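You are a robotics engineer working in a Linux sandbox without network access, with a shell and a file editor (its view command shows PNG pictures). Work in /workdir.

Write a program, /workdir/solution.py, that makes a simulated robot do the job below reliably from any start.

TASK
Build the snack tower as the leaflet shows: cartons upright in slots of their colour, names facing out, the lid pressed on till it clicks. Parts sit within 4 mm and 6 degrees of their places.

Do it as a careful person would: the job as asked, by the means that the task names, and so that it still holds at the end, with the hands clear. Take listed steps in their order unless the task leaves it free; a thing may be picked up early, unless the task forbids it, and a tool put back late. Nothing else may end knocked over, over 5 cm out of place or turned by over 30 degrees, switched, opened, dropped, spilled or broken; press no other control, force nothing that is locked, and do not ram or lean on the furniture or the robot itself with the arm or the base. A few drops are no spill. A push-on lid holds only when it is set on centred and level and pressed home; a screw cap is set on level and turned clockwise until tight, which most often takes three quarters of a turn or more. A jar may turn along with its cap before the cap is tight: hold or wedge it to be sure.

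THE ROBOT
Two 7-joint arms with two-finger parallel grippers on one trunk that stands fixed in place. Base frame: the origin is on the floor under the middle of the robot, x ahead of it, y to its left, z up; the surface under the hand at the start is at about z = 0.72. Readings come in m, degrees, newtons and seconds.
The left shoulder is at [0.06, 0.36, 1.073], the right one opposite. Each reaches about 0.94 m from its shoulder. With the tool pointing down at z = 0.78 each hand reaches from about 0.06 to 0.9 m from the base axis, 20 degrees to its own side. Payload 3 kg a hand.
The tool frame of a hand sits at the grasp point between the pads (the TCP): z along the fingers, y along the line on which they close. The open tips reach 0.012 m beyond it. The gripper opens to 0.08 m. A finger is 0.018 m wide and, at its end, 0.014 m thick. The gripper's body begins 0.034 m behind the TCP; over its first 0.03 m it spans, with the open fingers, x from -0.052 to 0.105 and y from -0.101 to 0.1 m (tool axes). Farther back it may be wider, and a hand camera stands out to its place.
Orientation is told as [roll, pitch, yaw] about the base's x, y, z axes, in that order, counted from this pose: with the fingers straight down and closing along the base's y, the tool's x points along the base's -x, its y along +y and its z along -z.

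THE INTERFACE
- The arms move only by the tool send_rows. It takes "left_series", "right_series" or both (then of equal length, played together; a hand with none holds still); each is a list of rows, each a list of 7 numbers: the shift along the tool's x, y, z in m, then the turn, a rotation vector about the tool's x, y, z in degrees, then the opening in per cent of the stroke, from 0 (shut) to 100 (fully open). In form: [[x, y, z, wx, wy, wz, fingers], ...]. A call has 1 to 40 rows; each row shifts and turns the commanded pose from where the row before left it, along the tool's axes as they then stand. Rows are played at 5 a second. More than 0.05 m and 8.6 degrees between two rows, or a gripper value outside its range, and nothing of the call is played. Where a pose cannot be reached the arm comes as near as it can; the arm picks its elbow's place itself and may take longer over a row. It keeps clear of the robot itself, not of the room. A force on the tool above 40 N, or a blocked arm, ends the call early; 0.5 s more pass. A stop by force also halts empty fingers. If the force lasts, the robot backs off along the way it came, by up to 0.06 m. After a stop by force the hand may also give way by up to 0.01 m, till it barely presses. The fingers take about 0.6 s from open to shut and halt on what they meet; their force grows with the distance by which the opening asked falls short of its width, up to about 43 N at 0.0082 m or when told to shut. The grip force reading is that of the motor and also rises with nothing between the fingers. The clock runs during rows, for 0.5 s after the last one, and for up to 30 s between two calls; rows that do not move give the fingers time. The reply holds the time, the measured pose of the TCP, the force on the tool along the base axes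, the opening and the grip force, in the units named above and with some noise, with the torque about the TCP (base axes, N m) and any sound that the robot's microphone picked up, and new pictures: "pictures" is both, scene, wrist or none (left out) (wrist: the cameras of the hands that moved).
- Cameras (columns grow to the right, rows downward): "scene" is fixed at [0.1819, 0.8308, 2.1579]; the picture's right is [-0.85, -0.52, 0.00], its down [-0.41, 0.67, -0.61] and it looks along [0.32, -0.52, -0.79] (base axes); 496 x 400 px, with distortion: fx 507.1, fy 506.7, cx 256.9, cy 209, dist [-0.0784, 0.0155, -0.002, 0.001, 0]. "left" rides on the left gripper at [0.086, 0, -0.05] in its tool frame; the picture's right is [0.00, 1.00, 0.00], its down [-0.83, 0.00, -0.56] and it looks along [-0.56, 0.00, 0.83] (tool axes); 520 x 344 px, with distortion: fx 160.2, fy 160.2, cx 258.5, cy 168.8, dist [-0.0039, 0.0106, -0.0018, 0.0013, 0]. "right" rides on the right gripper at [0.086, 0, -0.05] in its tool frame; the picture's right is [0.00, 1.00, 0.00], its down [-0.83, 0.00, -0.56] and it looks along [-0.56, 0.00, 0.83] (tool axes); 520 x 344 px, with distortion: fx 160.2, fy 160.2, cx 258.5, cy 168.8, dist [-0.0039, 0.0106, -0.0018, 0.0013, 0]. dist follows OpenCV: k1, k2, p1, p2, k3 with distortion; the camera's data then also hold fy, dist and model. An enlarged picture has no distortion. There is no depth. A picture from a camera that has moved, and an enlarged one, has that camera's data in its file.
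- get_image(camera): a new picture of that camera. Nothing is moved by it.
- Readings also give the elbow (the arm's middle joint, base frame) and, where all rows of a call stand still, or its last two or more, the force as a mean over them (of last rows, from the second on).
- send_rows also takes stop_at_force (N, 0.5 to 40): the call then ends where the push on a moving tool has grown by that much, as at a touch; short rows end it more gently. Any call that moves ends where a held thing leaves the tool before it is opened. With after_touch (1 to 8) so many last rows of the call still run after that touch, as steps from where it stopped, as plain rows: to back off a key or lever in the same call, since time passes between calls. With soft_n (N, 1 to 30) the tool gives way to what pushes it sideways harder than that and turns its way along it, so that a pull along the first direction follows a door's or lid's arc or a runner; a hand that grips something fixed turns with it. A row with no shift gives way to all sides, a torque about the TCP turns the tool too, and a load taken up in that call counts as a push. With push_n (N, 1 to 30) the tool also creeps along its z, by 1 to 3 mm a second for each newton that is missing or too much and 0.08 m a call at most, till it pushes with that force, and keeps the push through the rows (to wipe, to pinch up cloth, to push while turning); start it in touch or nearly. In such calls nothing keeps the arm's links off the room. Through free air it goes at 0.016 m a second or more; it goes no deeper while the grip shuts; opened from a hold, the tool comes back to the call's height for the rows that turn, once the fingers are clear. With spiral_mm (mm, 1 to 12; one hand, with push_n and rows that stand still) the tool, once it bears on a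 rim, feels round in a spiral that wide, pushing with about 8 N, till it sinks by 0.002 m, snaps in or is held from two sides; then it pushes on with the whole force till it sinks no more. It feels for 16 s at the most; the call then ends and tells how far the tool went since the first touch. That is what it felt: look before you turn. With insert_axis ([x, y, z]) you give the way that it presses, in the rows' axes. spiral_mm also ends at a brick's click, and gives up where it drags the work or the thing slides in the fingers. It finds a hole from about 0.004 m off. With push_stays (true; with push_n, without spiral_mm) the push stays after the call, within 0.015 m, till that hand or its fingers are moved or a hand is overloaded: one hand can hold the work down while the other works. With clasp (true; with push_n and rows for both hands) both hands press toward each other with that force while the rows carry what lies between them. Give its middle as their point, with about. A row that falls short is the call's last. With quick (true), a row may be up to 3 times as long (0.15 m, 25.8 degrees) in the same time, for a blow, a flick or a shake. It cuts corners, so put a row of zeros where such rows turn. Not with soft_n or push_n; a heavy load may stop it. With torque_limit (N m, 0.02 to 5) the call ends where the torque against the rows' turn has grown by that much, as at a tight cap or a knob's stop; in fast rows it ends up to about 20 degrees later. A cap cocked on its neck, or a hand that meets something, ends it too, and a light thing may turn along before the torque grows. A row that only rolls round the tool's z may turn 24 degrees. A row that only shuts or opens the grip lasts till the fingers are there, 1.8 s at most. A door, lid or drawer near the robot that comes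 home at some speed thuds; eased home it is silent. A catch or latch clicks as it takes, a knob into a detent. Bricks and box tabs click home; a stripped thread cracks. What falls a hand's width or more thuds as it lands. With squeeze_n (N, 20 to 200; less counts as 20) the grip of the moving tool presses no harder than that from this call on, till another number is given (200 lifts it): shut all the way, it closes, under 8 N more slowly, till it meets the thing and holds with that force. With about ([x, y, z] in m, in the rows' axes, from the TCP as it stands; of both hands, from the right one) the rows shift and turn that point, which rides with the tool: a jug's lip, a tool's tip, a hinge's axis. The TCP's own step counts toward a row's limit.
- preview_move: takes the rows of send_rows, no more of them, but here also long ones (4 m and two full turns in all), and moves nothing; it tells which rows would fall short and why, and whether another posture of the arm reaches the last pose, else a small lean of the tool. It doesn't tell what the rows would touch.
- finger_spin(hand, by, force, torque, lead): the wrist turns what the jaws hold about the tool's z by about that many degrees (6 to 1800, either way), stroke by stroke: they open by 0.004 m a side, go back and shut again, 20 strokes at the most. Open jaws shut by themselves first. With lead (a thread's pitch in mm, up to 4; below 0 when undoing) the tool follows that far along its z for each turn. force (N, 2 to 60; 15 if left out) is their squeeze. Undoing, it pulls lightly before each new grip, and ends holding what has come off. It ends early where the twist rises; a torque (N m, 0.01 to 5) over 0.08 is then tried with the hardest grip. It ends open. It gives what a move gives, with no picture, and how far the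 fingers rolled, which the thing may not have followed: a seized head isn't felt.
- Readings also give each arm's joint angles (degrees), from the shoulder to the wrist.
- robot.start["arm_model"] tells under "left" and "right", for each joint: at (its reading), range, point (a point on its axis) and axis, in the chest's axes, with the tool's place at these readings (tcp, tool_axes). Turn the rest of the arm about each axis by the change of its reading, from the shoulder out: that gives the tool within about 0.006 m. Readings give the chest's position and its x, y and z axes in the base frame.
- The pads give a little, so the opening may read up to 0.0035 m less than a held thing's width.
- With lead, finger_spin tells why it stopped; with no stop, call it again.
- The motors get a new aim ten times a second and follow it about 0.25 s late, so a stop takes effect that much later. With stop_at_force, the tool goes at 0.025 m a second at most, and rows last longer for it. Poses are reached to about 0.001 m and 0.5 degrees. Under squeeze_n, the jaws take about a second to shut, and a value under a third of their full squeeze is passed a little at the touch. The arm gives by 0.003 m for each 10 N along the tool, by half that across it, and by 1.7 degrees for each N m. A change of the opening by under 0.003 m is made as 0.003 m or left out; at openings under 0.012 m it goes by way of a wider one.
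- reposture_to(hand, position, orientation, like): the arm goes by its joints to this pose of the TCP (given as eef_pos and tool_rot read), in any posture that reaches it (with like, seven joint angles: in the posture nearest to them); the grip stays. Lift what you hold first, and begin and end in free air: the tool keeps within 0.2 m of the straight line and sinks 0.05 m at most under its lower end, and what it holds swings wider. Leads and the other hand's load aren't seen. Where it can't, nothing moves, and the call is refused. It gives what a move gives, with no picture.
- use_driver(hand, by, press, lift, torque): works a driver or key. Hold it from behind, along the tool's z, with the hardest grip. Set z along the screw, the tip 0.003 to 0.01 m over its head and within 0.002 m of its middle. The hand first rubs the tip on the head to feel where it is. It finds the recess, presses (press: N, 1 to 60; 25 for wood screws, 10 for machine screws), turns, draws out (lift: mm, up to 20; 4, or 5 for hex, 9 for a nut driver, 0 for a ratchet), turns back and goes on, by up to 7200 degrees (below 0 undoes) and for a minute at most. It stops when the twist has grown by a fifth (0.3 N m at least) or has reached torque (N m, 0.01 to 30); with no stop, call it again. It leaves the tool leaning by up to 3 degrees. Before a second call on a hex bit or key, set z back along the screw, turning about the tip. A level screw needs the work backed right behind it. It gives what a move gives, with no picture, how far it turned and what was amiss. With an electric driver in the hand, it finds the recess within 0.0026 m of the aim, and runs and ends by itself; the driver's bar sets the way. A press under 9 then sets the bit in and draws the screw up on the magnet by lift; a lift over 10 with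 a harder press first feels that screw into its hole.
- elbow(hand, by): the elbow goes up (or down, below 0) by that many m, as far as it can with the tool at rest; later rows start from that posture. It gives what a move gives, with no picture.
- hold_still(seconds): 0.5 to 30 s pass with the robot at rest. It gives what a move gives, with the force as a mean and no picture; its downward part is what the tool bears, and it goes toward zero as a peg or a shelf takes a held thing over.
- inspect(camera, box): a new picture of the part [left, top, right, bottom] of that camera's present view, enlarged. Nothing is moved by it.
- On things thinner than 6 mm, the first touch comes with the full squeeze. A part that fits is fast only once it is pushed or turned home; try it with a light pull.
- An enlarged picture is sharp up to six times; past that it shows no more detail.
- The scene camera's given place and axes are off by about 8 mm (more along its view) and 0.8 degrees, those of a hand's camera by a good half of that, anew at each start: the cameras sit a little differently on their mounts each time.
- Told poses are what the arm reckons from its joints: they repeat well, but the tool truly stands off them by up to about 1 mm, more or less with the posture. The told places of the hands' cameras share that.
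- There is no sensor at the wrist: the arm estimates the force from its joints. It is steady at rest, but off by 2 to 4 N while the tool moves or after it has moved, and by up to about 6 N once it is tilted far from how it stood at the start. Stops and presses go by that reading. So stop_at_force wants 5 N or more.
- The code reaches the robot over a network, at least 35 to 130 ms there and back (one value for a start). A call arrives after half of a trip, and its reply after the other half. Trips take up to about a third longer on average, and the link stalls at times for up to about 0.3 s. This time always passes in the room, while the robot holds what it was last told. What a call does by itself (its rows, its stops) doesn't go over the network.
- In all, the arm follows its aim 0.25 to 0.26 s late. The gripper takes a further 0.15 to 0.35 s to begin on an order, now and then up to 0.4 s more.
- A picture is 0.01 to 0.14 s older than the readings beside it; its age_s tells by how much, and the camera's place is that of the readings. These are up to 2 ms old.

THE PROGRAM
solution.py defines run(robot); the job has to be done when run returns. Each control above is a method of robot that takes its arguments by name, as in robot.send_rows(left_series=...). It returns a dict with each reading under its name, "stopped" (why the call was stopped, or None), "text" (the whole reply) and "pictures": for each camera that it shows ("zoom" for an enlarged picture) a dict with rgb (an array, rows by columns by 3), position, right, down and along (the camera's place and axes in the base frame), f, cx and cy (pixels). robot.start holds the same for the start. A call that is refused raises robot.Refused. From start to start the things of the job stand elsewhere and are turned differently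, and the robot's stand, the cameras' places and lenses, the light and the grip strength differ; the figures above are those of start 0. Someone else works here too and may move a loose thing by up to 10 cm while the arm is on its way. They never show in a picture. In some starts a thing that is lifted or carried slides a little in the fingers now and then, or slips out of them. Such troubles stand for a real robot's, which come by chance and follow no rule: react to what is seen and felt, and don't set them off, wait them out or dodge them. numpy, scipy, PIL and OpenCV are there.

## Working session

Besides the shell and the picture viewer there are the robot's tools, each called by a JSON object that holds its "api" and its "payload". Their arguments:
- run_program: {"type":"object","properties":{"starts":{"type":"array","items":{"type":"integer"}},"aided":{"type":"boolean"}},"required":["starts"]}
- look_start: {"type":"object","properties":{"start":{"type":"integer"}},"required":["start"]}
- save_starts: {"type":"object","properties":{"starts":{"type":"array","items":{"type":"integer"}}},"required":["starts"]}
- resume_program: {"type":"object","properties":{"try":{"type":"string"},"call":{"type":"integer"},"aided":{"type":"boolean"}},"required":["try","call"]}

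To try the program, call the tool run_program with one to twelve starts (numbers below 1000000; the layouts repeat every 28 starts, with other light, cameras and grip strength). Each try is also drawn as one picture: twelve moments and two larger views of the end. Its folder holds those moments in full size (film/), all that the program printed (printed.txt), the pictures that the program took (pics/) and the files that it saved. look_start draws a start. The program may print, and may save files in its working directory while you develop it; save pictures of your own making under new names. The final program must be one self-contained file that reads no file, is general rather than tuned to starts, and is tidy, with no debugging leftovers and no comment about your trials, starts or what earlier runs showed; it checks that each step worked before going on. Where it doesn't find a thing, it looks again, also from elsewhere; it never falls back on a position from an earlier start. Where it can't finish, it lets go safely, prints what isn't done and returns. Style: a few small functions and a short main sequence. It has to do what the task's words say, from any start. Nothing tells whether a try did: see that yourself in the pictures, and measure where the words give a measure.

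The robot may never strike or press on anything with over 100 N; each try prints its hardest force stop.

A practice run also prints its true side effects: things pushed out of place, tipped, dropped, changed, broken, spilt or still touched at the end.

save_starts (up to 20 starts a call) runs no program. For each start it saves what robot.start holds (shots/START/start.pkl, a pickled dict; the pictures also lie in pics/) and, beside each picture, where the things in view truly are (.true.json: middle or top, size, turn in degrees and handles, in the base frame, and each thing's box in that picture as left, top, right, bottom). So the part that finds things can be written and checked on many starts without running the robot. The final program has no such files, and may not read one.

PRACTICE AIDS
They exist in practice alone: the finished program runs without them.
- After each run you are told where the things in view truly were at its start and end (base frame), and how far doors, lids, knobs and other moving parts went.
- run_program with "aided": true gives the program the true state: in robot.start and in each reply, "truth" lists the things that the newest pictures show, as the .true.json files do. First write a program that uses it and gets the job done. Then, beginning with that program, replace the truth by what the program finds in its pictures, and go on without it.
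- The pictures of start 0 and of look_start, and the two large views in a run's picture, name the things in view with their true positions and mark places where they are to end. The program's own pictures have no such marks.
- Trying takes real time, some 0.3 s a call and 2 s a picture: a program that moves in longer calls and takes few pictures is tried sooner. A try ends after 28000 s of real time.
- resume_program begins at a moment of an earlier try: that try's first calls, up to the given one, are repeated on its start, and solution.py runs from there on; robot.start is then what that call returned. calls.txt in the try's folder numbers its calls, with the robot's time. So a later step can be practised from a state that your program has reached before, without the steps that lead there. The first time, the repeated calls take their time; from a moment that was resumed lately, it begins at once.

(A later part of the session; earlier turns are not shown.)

```bash
cd /workdir && cat src/40_arm.py src/60_job.py
```

```text
# ---------------------------------------------------------------- moving


class Surprise(Exception):
    """Things are not as they were last seen."""


class Stuck(Exception):
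    """The job can't go on."""


def glide(side, start, end, step=0.03, turn=7.5):
    """Poses from start to end; the hand turns the way round that its last joint allows."""
    yaws = [yaw_of(pose @ DOWN) for pose in (start, end)]
    leans = [Rotation.from_matrix((pose @ DOWN @ frame(yaw=-yaw))[:3, :3]).as_rotvec()
             for pose, yaw in zip((start, end), yaws)]
    spin = side * (posture(side, end)[4] - posture(side, start)[4])
    spin += wrap(yaws[1] - yaws[0] - spin)
    shift, lean = end[:3, 3] - start[:3, 3], leans[1] - leans[0]
    angle = np.hypot(spin, np.degrees(np.linalg.norm(lean)))
    count = int(max(np.linalg.norm(shift) / step, angle / turn)) + 1
    return [nudge(np.r_[start[:3, 3] + t * shift, leans[0] + t * lean]) @ frame(yaw=yaws[0] + t * spin) @ DOWN
            for t in np.arange(1, count + 1) / count]


def within_reach(side, poses, spare=0.0):
    """The poses, drawn toward the shoulder where they lie too far out."""
    poses = np.array(poses)
    for _ in range(3):
        inward = unit([0.06, 0.36 * side] - poses[:, :2, 3])
        poses[:, :2, 3] += inward * np.maximum(spare - posture(side, poses)[2], 0)[:, None]
    return poses


def route(side, start, end, balls, solids):
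    """Up, across and down, at the least height that keeps the hand and its load clear."""
    lowest, best = max(start[2, 3], end[2, 3]), (-np.inf, None)
    for height in np.arange(lowest, max(lowest, 1.16) + 0.001, 0.02):
        tops = [raised(pose, height - pose[2, 3]) for pose in (start, end)]
        way = within_reach(side, [tops[0], *glide(side, *tops, 0.008, 3)])
        gaps, steps = clearance(side, way, balls, solids), 0.002 * np.arange(len(way))
        ends = np.maximum(gaps[[0, -1]], 0.004) - 0.003
        spare = (gaps - np.minimum(np.minimum(ends[0] + steps, ends[1] + steps[::-1]), 0.02)).min()
        if spare > best[0] + 0.002 or spare >= 0:
            best = spare, tops
        if spare >= 0:
            break
    corners = [start, *best[1], end]
    legs = [glide(side, a, b) for a, b in zip(corners, corners[1:]) if not np.allclose(a, b, atol=1e-4)]
    return [*within_reach(side, [start] + [pose for leg in legs for pose in leg + leg[-1:]])[1:-1], end]


class Arm:
    def __init__(self, robot, name):
        self.robot, self.name, self.side = robot, name, SIDES[name]
        self.reply, self.heard = robot.start, ""
        self.aim, self.opening = self.pose(), self.gap()
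        self.first_pose = self.aim
        self.mount = np.eye(4)  # how the camera truly sits against its told place
        self.grey = None  # how it shows the table
        self.load, self.hold = None, None  # the part in the fingers, and the tool's pose in that part's frame
        self.way_back = None  # the move that would return it
        self.home = frame(0.45, 0.52 * self.side, 1.11) @ DOWN

    def pose(self):
        roll, pitch, yaw = self.reply[self.name + "_tool_rot"]
        return frame(*self.reply[self.name + "_eef_pos"], yaw, pitch, roll) @ DOWN

    def gap(self):
        return self.reply[self.name + "_finger_gap"]

    def force(self):
        return self.reply[self.name + "_ft_force"][2]

    def holds(self):
        return self.gap() - self.opening > 0.0006

    def play(self, poses, **options):
        """Sends the tool through the poses; tells whether it got through without a stop."""
        rows = []
        for a, b in zip([self.aim, *poses], poses):
            step = inv(a) @ b
            turn = Rotation.from_matrix(step[:3, :3]).as_rotvec(degrees=True)
            rows.append(np.r_[step[:3, 3], turn, np.clip(self.opening / 0.0008, 0, 100)].tolist())
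        for first in range(0, len(rows), 40):
            self.reply = self.robot.send_rows(**{self.name + "_series": rows[first:first + 40]}, **options)
            self.heard += self.reply.get("heard") or ""
            if self.reply["stopped"]:
                self.aim = self.pose()
                return False
        off = change_of(inv(poses[-1]) @ self.pose())
        self.aim = poses[-1] @ nudge(off * (1 if np.linalg.norm(off[:3]) > 0.002 else 0.25))
        return True

    def slide(self, end, step=0.02, **options):
        """A straight move."""
        return self.play(glide(self.side, self.aim, end, step, step * 350) + [end], **options)

    def fingers(self, opening, **options):
        self.opening = opening
        self.play([self.aim], **options)

    def grasp(self, kind, width):
        """Shuts the fingers on a part; on a carton only so far that it stays whole, and step by step if held askew."""
        if kind not in CARTONS:
            return self.fingers(0, squeeze_n=200)
        square = max(size for size in SHAPES[kind][0][:2] if size < width + 0.0005)
        for size in np.arange(square, width + 0.002, 0.003)[::-1]:
            self.fingers(size - 0.0045, squeeze_n=20)
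            if self.gap() - self.opening > 0.0013:
                break

    def travel(self, end, solids):
        """Goes to the pose clear of the solids, and arrives with the elbow up, where the arm is truest."""
        if not self.play(route(self.side, self.aim, end, self.balls(), solids)):
            raise Surprise(self.reply["stopped"])
        if apart(self.aim, end)[0] > 0.025:
            self.reply = self.robot.reposture_to(
                hand=self.name, position=self.home[:3, 3].tolist(), orientation=[0, 0, 0],
                like=list(self.robot.start[self.name + "_joint angles"]))
            self.aim = self.pose()
            raise Surprise(f"the {self.name} arm fell short")
        if np.linalg.norm(posture(self.side, end)[1] - self.reply[self.name + "_elbow"]) > 0.06:
            self.reply = self.robot.elbow(hand=self.name, by=0.2)
            self.aim = self.pose()
            self.slide(end)

    def balls(self):
        """Balls that fill the hand and what it carries, in the tool's frame."""
        balls = hand_balls(max(self.gap(), self.opening))
        if self.load:
            rim = apply(inv(self.hold), outline(self.load)[0][::3, 0])
            balls = np.vstack([balls, np.c_[rim, np.full(len(rim), 0.004)]])
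        return balls

    def look(self, at=None):
        """The camera's whole view, or an enlarged part of it around a point."""
        box = [0, 0, 520, 344]
        if at is not None:
            u, v = map(int, np.clip(self.view_from(self.pose()).project(at[None])[0], (100, 66), (420, 278)))
            box = [u - 100, v - 66, u + 100, v + 66]
        picture = self.robot.inspect(camera=self.name, box=box)["pictures"]["zoom"]
        if self.load:
            self.load.pose = self.pose() @ inv(self.hold)
        return View(self, picture, self.pose(), self.gap())

    def view_from(self, pose):
        """The view, as far as its geometry goes, that the camera would have with the tool at this pose."""
        picture = dict(self.robot.start["pictures"][self.name])
        first = self.first_pose
        for key in ("right", "down", "along"):
            picture[key] = (pose @ inv(first))[:3, :3] @ picture[key]
        picture["position"] = apply(pose @ inv(first), np.array([picture["position"]]))[0]
        return View(self, picture, pose, self.gap())


# ---------------------------------------------------------------- the job

HOVER = 0.045
SURE = 0.68  # a box whose outline shows less well in a survey may be lying or leaning
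OVERVIEW = [(0.52, 0.28, 0), (0.6, 0.06, 0), (0.75, 0.08, -150), (0.8, 0.3, -180)]  # x, y, yaw of the left hand
SHIFTS = 0, 0.08, -0.08  # how far to the side of these places the hands look in each round
ANYTHING = [(frame(), (4, 4, 0, 0.99))]  # the space in which things on the table may be
IN_HAND = np.array([0.002, 0.001, 0.004, 0.01, 0.06, 0.03])  # how far a round part may have moved in the fingers
SUNK = np.array([0.0003, 0.001, 0.005, 0.01, 0.005, 0.03])  # a box or the topper shows either that it sank
SWUNG = np.array([0.002, 0.001, 0.0005, 0.01, 0.04, 0.03])  # or, once a touch has told its height, that it swung
PIVOTED = np.array([0.003, 0.002, 0.003, 0.03, 0.15, 0.03])  # one that lay may hang askew
IN_SEAT = np.array([0.002, 0.002, 0.0005, 0.02, 0.02, 0.08])
TRIES = [(0, 0), (0, 0), (0.002, 0), (-0.002, 0), (0, 0.002), (0, -0.002), (0.004, 0), (-0.004, 0)]  # y: along the grip


class Job:
    def __init__(self, robot):
        self.arms = {side: Arm(robot, name) for name, side in SIDES.items()}
        self.scene, self.missing, self.moves = None, [], 0
        self.doubted = []  # places where a part seemed to be missing

    def solids(self, *but):
        return self.scene.solids(*but) if self.scene else ANYTHING

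    def call_up(self, side):
        """The arm of that side, with the other one out of its way."""
        other = self.arms[-side]
        if apart(other.aim, other.home)[0] > 0.02:
            other.travel(other.home, self.solids())
        return self.arms[side]

    # ------------------------------------------------------------ looking

    def overview(self, shift):
        views = []
        for side in sorted(self.arms, key=lambda side: -apart(self.arms[side].aim, self.arms[side].home)[0]):
            arm = self.call_up(side)
            if arm.aim[2, 3] < 0.99:
                arm.travel(within_reach(side, [raised(arm.aim, 0.99 - arm.aim[2, 3])])[0], self.solids())
            arm.opening = 0.08
            for x, y, yaw in OVERVIEW:
                arm.travel(frame(x - abs(shift) / 2, side * (y + shift), 1.04, side * yaw) @ DOWN, ANYTHING)
                views.append(arm.look())
            arm.grey = table_grey(views[-len(OVERVIEW):]) if arm.grey is None else arm.grey
        return views

    def calibrate(self, views):
        """Finds the large tier, and by it how the cameras truly sit."""
        arms = list(self.arms.values())
        for tier, _ in candidates(views, "large tier", 5, [], *MARKS["large tier"][1:]):
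            fit(views, tier, [], scope=0.012, arms=arms)
            if fit(views, tier, [], scope=0.008, arms=arms) > 0.5:
                return tier
            for arm in arms:
                arm.mount = np.eye(4)
        return None

    def first_survey(self):
        views, missing = [], ["large tier"]
        for shift in SHIFTS:
            views = views[-2 * len(OVERVIEW):] + self.overview(shift)
            if tier := self.calibrate(views):
                parts = [tier]
                if not (missing := complete(views, parts, SURE) and complete(views, parts)):
                    break
        else:
            raise Stuck("not found: " + ", ".join(missing))
        self.scene = Scene(parts)
        parts.append(Part("stand", raised(self.scene.one("topper").pose, -0.006)))
        for side in (views[-1].arm.side, -views[-1].arm.side):
            arm = self.call_up(side)
            for yaw in (-140, -60, 20):
                pose = frame(*tier.pose[:2, 3], 0.94, side * yaw) @ DOWN @ frame(x=-0.03)
                pose = within_reach(side, [pose], 0.01)[0]
                if clearance(side, pose[None], arm.balls(), self.solids())[0] > 0.02:
                    arm.travel(pose, self.solids())
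                    views.append(arm.look())
        share = fit(views, tier, solids_of(parts, tier), arms=list(self.arms.values()))
        face_bow(views, tier, solids_of(parts, tier))
        if share < 0.6 or self.update(views):
            self.survey()

    def update(self, views):
        """Measures every part anew, and searches for those that have left their places; names the missing."""
        scene, parts, tier = self.scene, self.scene.parts, self.scene.one("large tier")
        if not self.confirm(views, tier):
            if not (found := find(views, tier.kind, 1, [])):
                return [tier.kind]
            face_bow(views, found[0], solids_of(scene.loose()))
            scene.shift(tier, found[0].pose)
        parts[:] = [part for part in parts if part.kind not in STEPS or (
            self.confirm(views, part, SURE) if part.seat is None else not self.likeness(views, part)[0] < 0.3)]
        for kind in complete(views, parts, SURE):
            if kind in BOXES:
                parts += find_fallen(views, kind, solids_of(parts), scene.ground)
            elif kind == "topper":
                parts += find_fallen_topper(views, solids_of(parts))
        missing = complete(views, parts)
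        for part in scene.loose():
            if part.kind == "topper" and not part.fallen():
                scene.one("stand").pose = upright(part.pose, TABLE)
            if part.kind in CARTONS and not part.fallen():
                read_print(views, part, solids_of(parts))
        return missing

    def survey(self):
        """Looks from more and more places till all parts are found, or fallen ones that may hide the rest."""
        views = []
        for shift in SHIFTS:
            views = views[-2 * len(OVERVIEW):] + self.overview(shift)
            self.missing = self.update(views)
            if not self.missing or self.scene.fallen() and "topper" not in self.missing:
                return
        raise Stuck("not found: " + ", ".join(self.missing))

    def likeness(self, views, part, slack=ON_TABLE, scope=0.003):
        """How well the views bear out the part about where it was, and the pose that they show."""
        twin = copy(part)
        return match(views, twin, solids_of(self.scene.parts, part), slack, scope), twin.pose

    def confirm(self, views, part, least=0.5):
        """Whether the part is still about where it was; if so, its pose is refined."""
        share, pose = self.likeness(views, part, LEANING if part.kind == "topper" else ON_TABLE)
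        if part.kind in CARTONS and share < 0.85:
            rival, there = best_nearby(views, Part(part.kind, pose), solids_of(self.scene.parts, part))
            if rival > share + 0.12:
                part.pose = there if part.fallen() else part.pose
                return False
        if share > max(least, 0.55):
            self.scene.shift(part, pose)
        return not share <= least

    def doubt(self, part):
        """Raises Surprise for a part that a view missed, unless a survey has since found it in that very place."""
        if all(apart(part.pose, place)[0] > 0.005 for place in self.doubted):
            self.doubted.append(part.pose)
            raise Surprise(f"the {part.kind} is not where it was")

    def check_around(self, view, *but):
        """Looks whether the parts near the hand are still where they were."""
        for part in self.scene.loose(ORDER[:-1]):
            if part not in but and apart(part.pose, view.told)[0] < 0.33:
                if self.likeness([view], part, ON_TABLE / 5, 0.002)[0] < 0.25:
                    self.doubt(part)

    def vantage(self, arm, poses, points, otherwise):
        """Of the poses that the arm can take, the first from which it sees most of the points."""
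        poses, solids = np.array(poses), self.solids(arm.load)
        poses = poses[np.isfinite(strain(arm.side, poses)) & (clearance(arm.side, poses, arm.balls(), solids) > 0.012)]
        seen = []
        for pose in poses:
            load = Part(arm.load.kind, pose @ inv(arm.hold)).solids() if arm.load else []
            seen.append(arm.view_from(pose).shows(points, solids + load).mean())
        return next((pose for pose, share in zip(poses, seen) if share >= 0.8 * max(seen)), otherwise)

    def looks_at(self, arm, part, pose, from_sides=False):
        """The view of the part from this pose, or else, as always for the flat topper, views from both sides of it."""
        views = []
        for aside in (0.045, -0.045) if from_sides or part.kind == "topper" else ():
            poses = [raised(pose, rise) @ frame(y=aside) for rise in (0, 0.03, 0.06)]
            arm.travel(self.vantage(arm, poses, apply(part.pose, 0.11 * UP[None]), pose), self.solids())
            views.append(arm.look())
        arm.travel(pose, self.solids())
        return views or [arm.look()]

    def study(self, part):
        """Reads a carton's print from close by; tells whether that worked."""
        width, depth, _, height = SHAPES[part.kind][0]
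        spots = np.array(list(product((-0.3 * width, 0.3 * width), [-depth / 2], (0.25 * height, 0.6 * height))))
        for pose in sorted((part.pose, part.pose @ frame(yaw=180)), key=lambda pose: pose[2, 1]) * 2:
            face = apply(pose, spots)
            front = frame(*face.mean(0)[:2], TABLE, np.degrees(np.arctan2(-pose[0, 1], pose[1, 1])))
            poses = [front @ frame(x, -out, z, 90 + yaw) @ DOWN for z in (0.14, 0.18, 0.24)
                     for out in (0.03, 0.08, -0.04) for x in (0, -0.05, 0.05) for yaw in (0, 50, -50, 180)]
            arm = self.call_up(1 if part.pose[1, 3] > -0.05 else -1)
            arm.travel(self.vantage(arm, poses, face, arm.aim), self.solids())
            view = arm.look(face.mean(0))
            if not self.confirm([view], part):
                self.doubt(part)
            if read_print([view], part, self.solids()):
                return True
        return False

    # ------------------------------------------------------------ handling

    def reach_for(self, move):
        """Comes over the part, measures it once more and goes down around it."""
        arm, part = self.call_up(move.grip.side), move.part
        arm.opening = move.grip.width + PICK_PLAY if move.grip.width else 0
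        hover = raised(part.pose @ move.grip.hold, HOVER)
        views = self.looks_at(arm, part, hover)
        if not (self.confirm(views, part) or self.confirm(views + self.looks_at(arm, part, hover, True), part)):
            self.doubt(part)
        self.check_around(views[-1], part)
        goal = part.pose @ move.grip.hold
        arm.slide(raised(goal, HOVER))
        if not arm.slide(goal, 0.005, stop_at_force=8):
            arm.slide(raised(arm.aim, HOVER))
            raise Surprise(f"the hand met something on its way to the {part.kind}")
        return arm

    def slide_tier(self, move):
        """Spreads the fingers in the large tier's socket and draws it over the table."""
        arm, tier = self.reach_for(move), move.part
        arm.fingers(0.012, squeeze_n=200)
        arm.slide(move.end @ move.grip.hold, 0.005, stop_at_force=25)
        arm.fingers(0)
        tier.pose = upright(arm.pose() @ inv(move.grip.hold), TABLE)
        arm.slide(raised(arm.aim, 0.09))
        if not fit([arm.look()], tier, solids_of(self.scene.parts, tier), scope=0.007) > 0.6:
            raise Surprise("the large tier did not follow")

    def drag(self, move):
        """Presses the shut fingertips on a lying box and draws it over the table."""
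        arm, part = self.reach_for(move), move.part
        arm.slide(raised(arm.aim, -0.01), 0.001, stop_at_force=5)
        arm.slide(raised(arm.aim, -0.0015))
        start = arm.aim
        arm.slide(frame(*(move.end - part.pose)[:2, 3]) @ start, 0.005, stop_at_force=15)
        part.pose = frame(*(arm.aim - start)[:2, 3]) @ part.pose
        arm.slide(raised(arm.aim, HOVER), 0.01)
        if not self.confirm([arm.look()], part):
            raise Surprise(f"the {part.kind} did not follow")

    def take(self, move):
        arm, part, hold = self.reach_for(move), move.part, move.grip.hold
        if part.kind == "topper" and part.fallen():  # its stick is so thin that the fingertips feel for the table
            arm.slide(raised(arm.aim, -0.01), 0.001, stop_at_force=5)
            hold = inv(part.pose) @ arm.pose()
        arm.grasp(part.kind, move.grip.width)
        if part.kind in BOXES and arm.gap() < move.grip.width - 0.003:  # the fingers have turned it square
            hold = frame(*hold[:3, 3], -wrap(yaw_of(hold @ DOWN), 90)) @ frame(*-hold[:3, 3]) @ hold
        arm.load, arm.hold, arm.way_back = part, hold, move._replace(end=part.pose)
        part.read &= not (part.kind in CARTONS and part.fallen())
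        if not arm.holds():
            raise Surprise(f"the fingers missed the {part.kind}")
        return arm

    def measure_load(self, arm, slack=SUNK):
        """Looks how the part sits in the fingers."""
        part = arm.load
        slack = PIVOTED if part.fallen() else IN_HAND if part.kind in ROUND else slack
        view = arm.look()
        if not arm.holds():
            raise Surprise(f"the {part.kind} slipped out")
        pivot, give = upright(arm.pose() @ DOWN, arm.pose()[2, 3]), 0.001 * (part.kind in CARTONS)
        if fit([view], part, solids_of(self.scene.parts, part), slack, 0.005, pivot, give=give) > 0.55:
            arm.hold = inv(part.pose) @ arm.pose()
        part.pose = arm.pose() @ inv(arm.hold)
        return view

    def put_down(self, arm, move, wary=True):
        """Sets the part on the table."""
        part, goal = move.part, move.end @ move.grip.hold
        arm.travel(raised(goal, 0.03), self.solids(part))
        view = self.measure_load(arm)
        if wary:
            self.check_around(view, part)
        end = move.end if part.fallen() else upright(goal @ inv(arm.hold), move.end[2, 3])
        arm.slide(raised(end @ arm.hold, 0.025))
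        arm.slide(raised(end @ arm.hold, -0.0005), 0.004, stop_at_force=6)
        self.let_go(arm, move.grip.width + PICK_PLAY)
        part.pose = end
        if not self.confirm([arm.look()], part) and wary:
            self.doubt(part)

    def bring(self, arm, move):
        """Carries the part over its seat, and measures both."""
        part = move.part
        holder, depth = self.scene.one(STEPS[part.kind][0]), STEPS[part.kind][2]
        pose = raised(move.end @ arm.hold, SHAPES[part.kind][0][3] + 0.008 if part.kind in BOXES else depth + 0.035)
        if part.kind in ROUND:  # they hide what is under them
            poses = [frame(yaw=turn) @ frame(x=out) @ frame(yaw=-turn) @ raised(pose, rise) for out in (0, 0.09, 0.13)
                     for rise in (0, 0.03) for turn in range(0, 360, 30) if out or not turn]
            pose = self.vantage(arm, poses, apply(holder.pose, outline(holder)[0][:, 0]), pose)
        arm.travel(pose, self.solids(part))
        if not self.confirm([self.measure_load(arm)], holder, 0.35):
            self.doubt(holder)

    def insert(self, arm, holder, seat, depth):
        """Lowers the part into its seat by feel; returns how much it stops short."""
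        part = arm.load
        goal = holder.pose @ seat @ arm.hold
        arm.travel(raised(goal, max(arm.aim[2, 3] - goal[2, 3], depth + 0.008)), self.solids(part))
        arm.slide(raised(goal, depth + 0.015), 0.005, stop_at_force=8)
        view = self.measure_load(arm)
        hold = arm.hold
        for x, y in TRIES:
            if part.kind == "topper":
                self.confirm([view], holder)
            goal = holder.pose @ seat @ arm.hold
            goal = frame(*frame(yaw=yaw_of(goal @ DOWN))[:2, :2] @ (x, y)) @ goal
            arm.slide(raised(goal, depth + 0.005), 0.005, stop_at_force=8)
            arm.slide(raised(goal, {"lid": 0.001, "topper": -0.002}.get(part.kind, 0)), 0.003, stop_at_force=6)
            short = arm.pose()[2, 3] - goal[2, 3]
            if short < max(depth - 0.005, 0.0045):
                return short
            early = short - depth + 0.0015
            arm.hold = hold = raised(hold, early - np.clip(early, -0.002, 0.002))
            arm.slide(raised(arm.aim, 0.02))
            view = self.measure_load(arm, SWUNG)
        raise Surprise(f"the {part.kind} did not go in")

    def press(self, arm, goal):
        """Presses the lid harder and harder till it clicks."""
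        rest, arm.heard = arm.force(), ""
        for depth in np.arange(0, 0.016, 0.001):
            arm.play([raised(goal, -depth)] * 2)
            if "snap" in arm.heard or arm.force() - rest > 31:
                break
        arm.slide(goal)
        if "snap" not in arm.heard:
            raise Stuck("the lid did not click")

    def put_in(self, arm, move):
        """Sets the part into its seat in the tower, and looks whether it sits right."""
        part, grip = move.part, move.grip
        holder_kind, seats, depth = STEPS[part.kind]
        holder = self.scene.one(holder_kind)
        seat = inv(holder.pose) @ move.end
        self.bring(arm, move)
        short = self.insert(arm, holder, seat, depth)
        if not arm.holds():
            raise Surprise(f"the {part.kind} slipped out")
        if part.kind == "lid":
            self.press(arm, holder.pose @ seat @ arm.hold)
        elif short > 0.002:  # it sticks half way: let it sink by itself, and set it straight
            arm.fingers(grip.width + RELEASE_PLAY)
            arm.slide(holder.pose @ seat @ grip.hold, 0.004, stop_at_force=6)
            arm.grasp(part.kind, grip.width)
        self.let_go(arm, grip.width + RELEASE_PLAY)
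        part.pose, part.seat = holder.pose @ seats[move.seat], move.seat
        share, pose = self.likeness(self.looks_at(arm, part, arm.aim), part, IN_SEAT)
        off, angle = apart(part.pose, pose)
        if share < 0.4 or off > 0.004 or angle > 6:
            raise Surprise(f"the {part.kind} does not sit right")

    def let_go(self, arm, opening):
        part, arm.load = arm.load, None
        part.pose = arm.pose() @ inv(arm.hold)
        arm.fingers(opening)
        if part.kind == "topper":  # its card may be right over the fingertips
            arm.slide(arm.aim @ frame(z=-0.02), 0.005)
        arm.slide(raised(arm.aim, HOVER), 0.01)

    def carry_out(self, move):
        self.moves += 1
        if move.cost == np.inf or self.moves > 50:
            raise Stuck("no way to move the next part")
        move.part.tried.append(move.grip)
        if not move.grip.width:
            self.drag(move)
        elif move.seat is None:
            self.put_down(self.take(move), move)
        else:
            self.put_in(self.take(move), move)
        move.part.tried.clear()

    def empty_hands(self):
        """Stands what a hand still holds back where it came from."""
        for arm in self.arms.values():
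            if arm.load:
                arm.play([arm.aim] * 3)  # fingers that have lost their part need a moment to shut
                if arm.holds():
                    self.put_down(arm, arm.way_back, wary=False)
            arm.load = None

    # ------------------------------------------------------------ the steps

    def stand_up(self):
        while fallen := self.scene.fallen():
            for part in fallen:
                if not part.read:
                    self.study(part)
            self.carry_out(cheapest(map(self.scene.stand_up, fallen)))
        if self.missing:
            raise Surprise("still missing: " + ", ".join(self.missing))

    def place_tier(self):
        move, in_way = self.scene.tier_move()
        for part in in_way:
            self.carry_out(self.scene.aside(part, None, move.end, move.part.solids()))
        if move.part:
            self.slide_tier(move)

    def fill(self, kind):
        while self.scene.open_seats(kind):
            if not all(part.read or self.study(part) for part in self.scene.loose([kind])):
                raise Surprise(f"the print on a {kind} carton can't be read")
            self.carry_out(self.scene.rescue(kind) or self.scene.next_move(kind))

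    def build(self):
        """Takes the leaflet's steps; after a surprise it looks at everything anew and goes on."""
        for attempt in range(15):
            try:
                if attempt:
                    self.empty_hands()
                    self.survey()
                self.stand_up()
                if len(self.scene.built()) == 1:
                    self.place_tier()
                for kind in STEPS:
                    self.fill(kind)
                return
            except Surprise as surprise:
                print("Looking again:", surprise)
        raise Stuck("too much went wrong")

    def withdraw(self):
        """Lets go of what the hands hold and takes them clear of the table."""
        for _ in range(3):
            with suppress(Surprise):
                self.empty_hands()
                for arm in self.arms.values():
                    arm.travel(arm.home, self.solids())
                return

    def undone(self):
        seated = [part.kind for part in self.scene.built()] if self.scene else []
        return [kind for kind, (_, seats, _) in STEPS.items() if seated.count(kind) < len(seats)]


def run(robot):
    job = Job(robot)
    try:
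        job.first_survey()
        job.build()
    except (Stuck, Surprise, robot.Refused) as reason:
        print("Stopped:", reason)
    job.withdraw()
    print("Not in place: " + ", ".join(job.undone()) if job.undone() else "The tower is built.")
```

View /workdir/runs/058_start182/film.png

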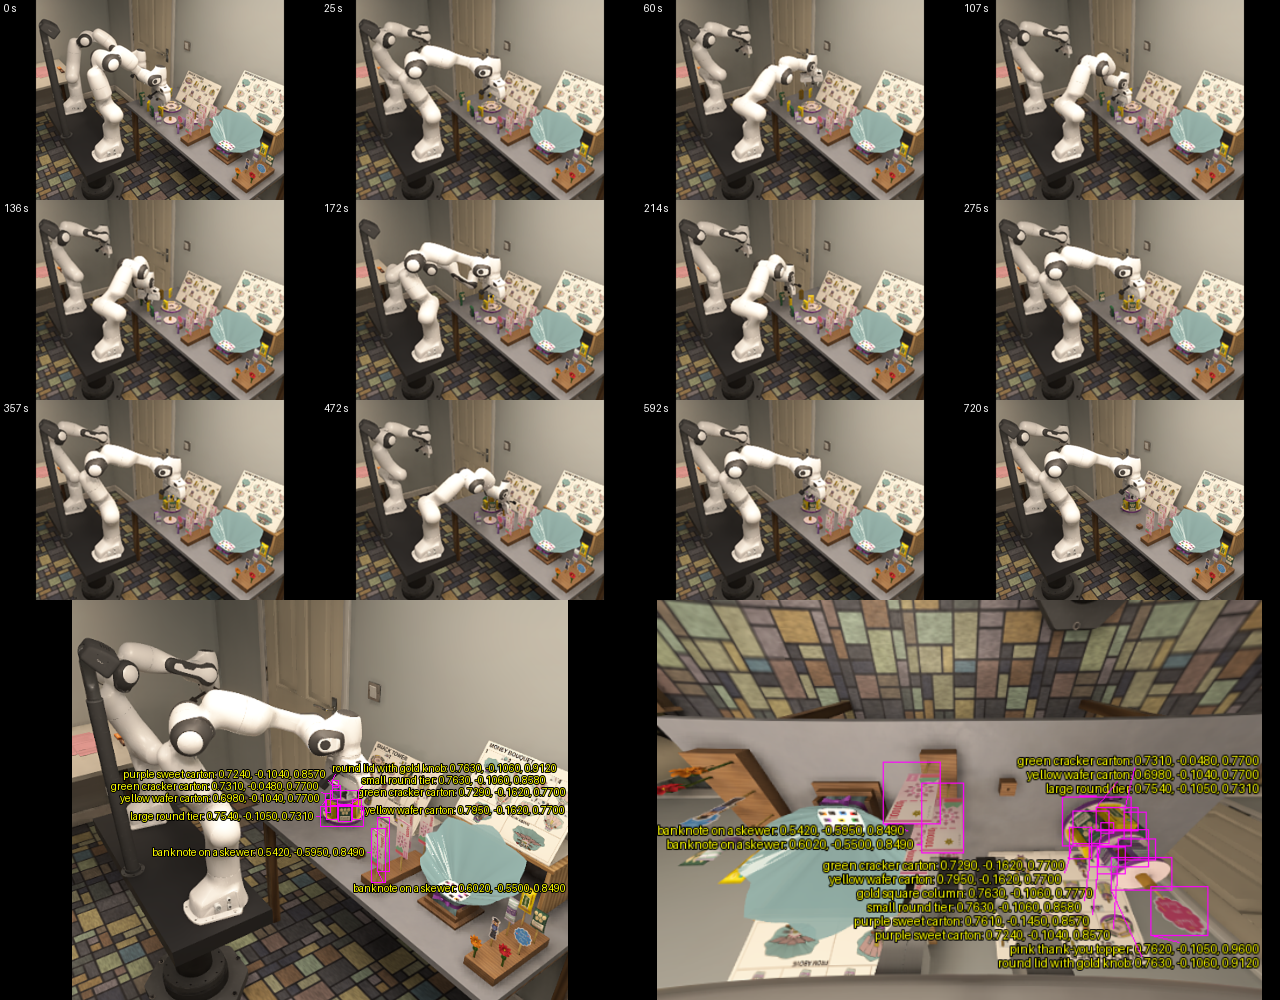

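View /workdir/runs/058_start187/film.png

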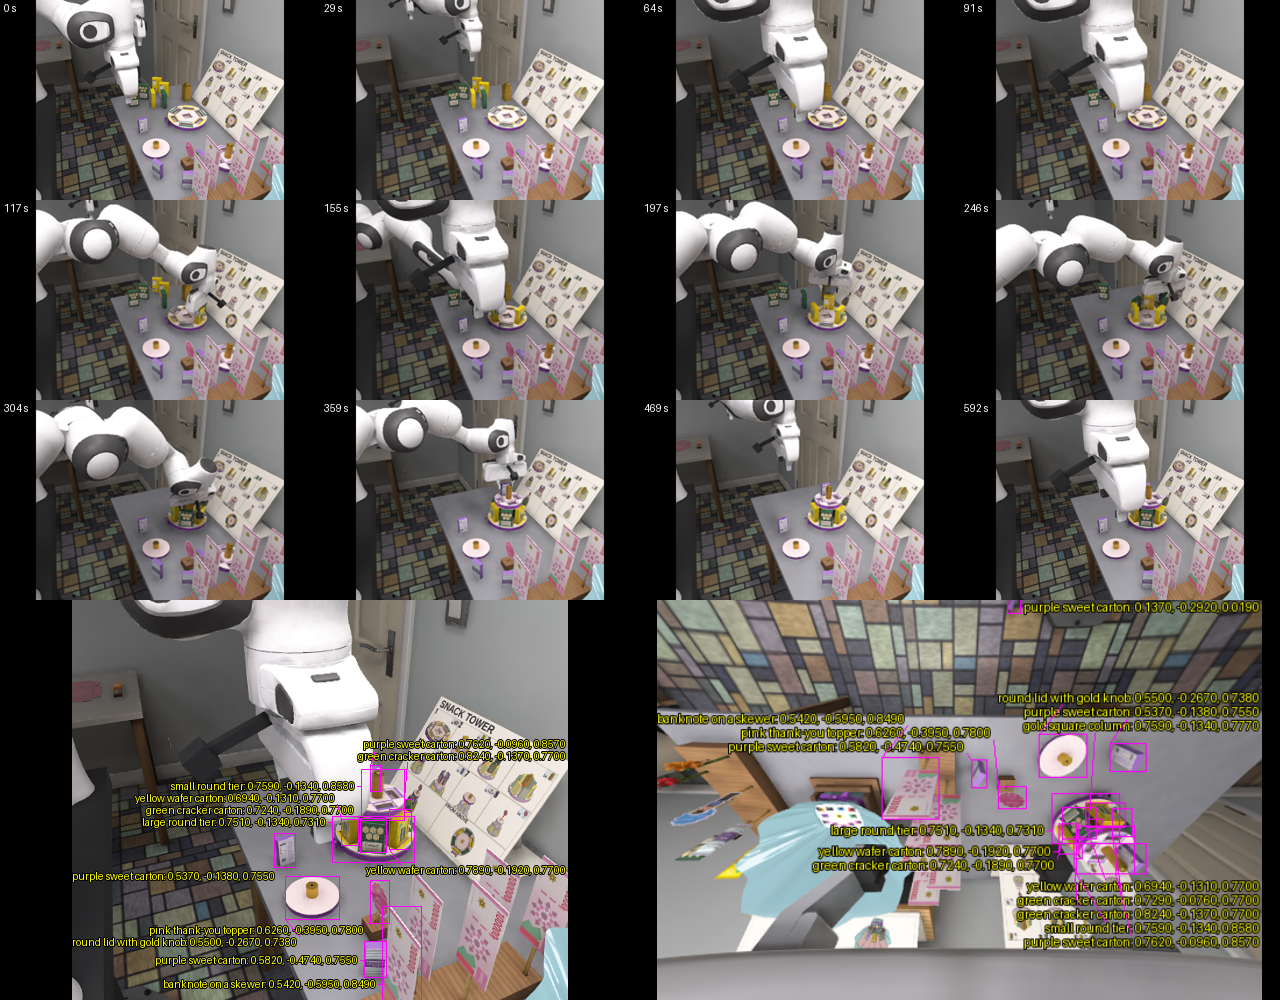

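```bash
cd /workdir && for r in runs/058_start1*; do echo "== $r"; cat $r/printed.txt | cut -c1-300; done
```

```text
== runs/058_start177
Looking again: stopped in row 4 (right hand): the held thing left the tool; the commanded pose is now the measured one
The tower is built.
== runs/058_start178
Looking again: the yellow did not go in
Looking again: stopped in row 26 (right hand): the held thing left the tool; the commanded pose is now the measured one
Looking again: the green is not where it was
The tower is built.
== runs/058_start179
The tower is built.
== runs/058_start180
The tower is built.
== runs/058_start181
The tower is built.
== runs/058_start182
Looking again: the small tier is not where it was
The tower is built.
== runs/058_start183
The tower is built.
== runs/058_start184
Looking again: the column is not where it was
Looking again: stopped in row 5 (left hand): the held thing left the tool; the commanded pose is now the measured one
Looking again: the lid is not where it was
The tower is built.
== runs/058_start185
The tower is built.
== runs/058_start186
Looking again: the small tier is not where it was
The tower is built.
== runs/058_start187
Looking again: stopped in row 4 (right hand): the held thing left the tool; the commanded pose is now the measured one
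Stopped: not found: purple
Not in place: purple, lid, topper
== runs/058_start188
The tower is built.
```

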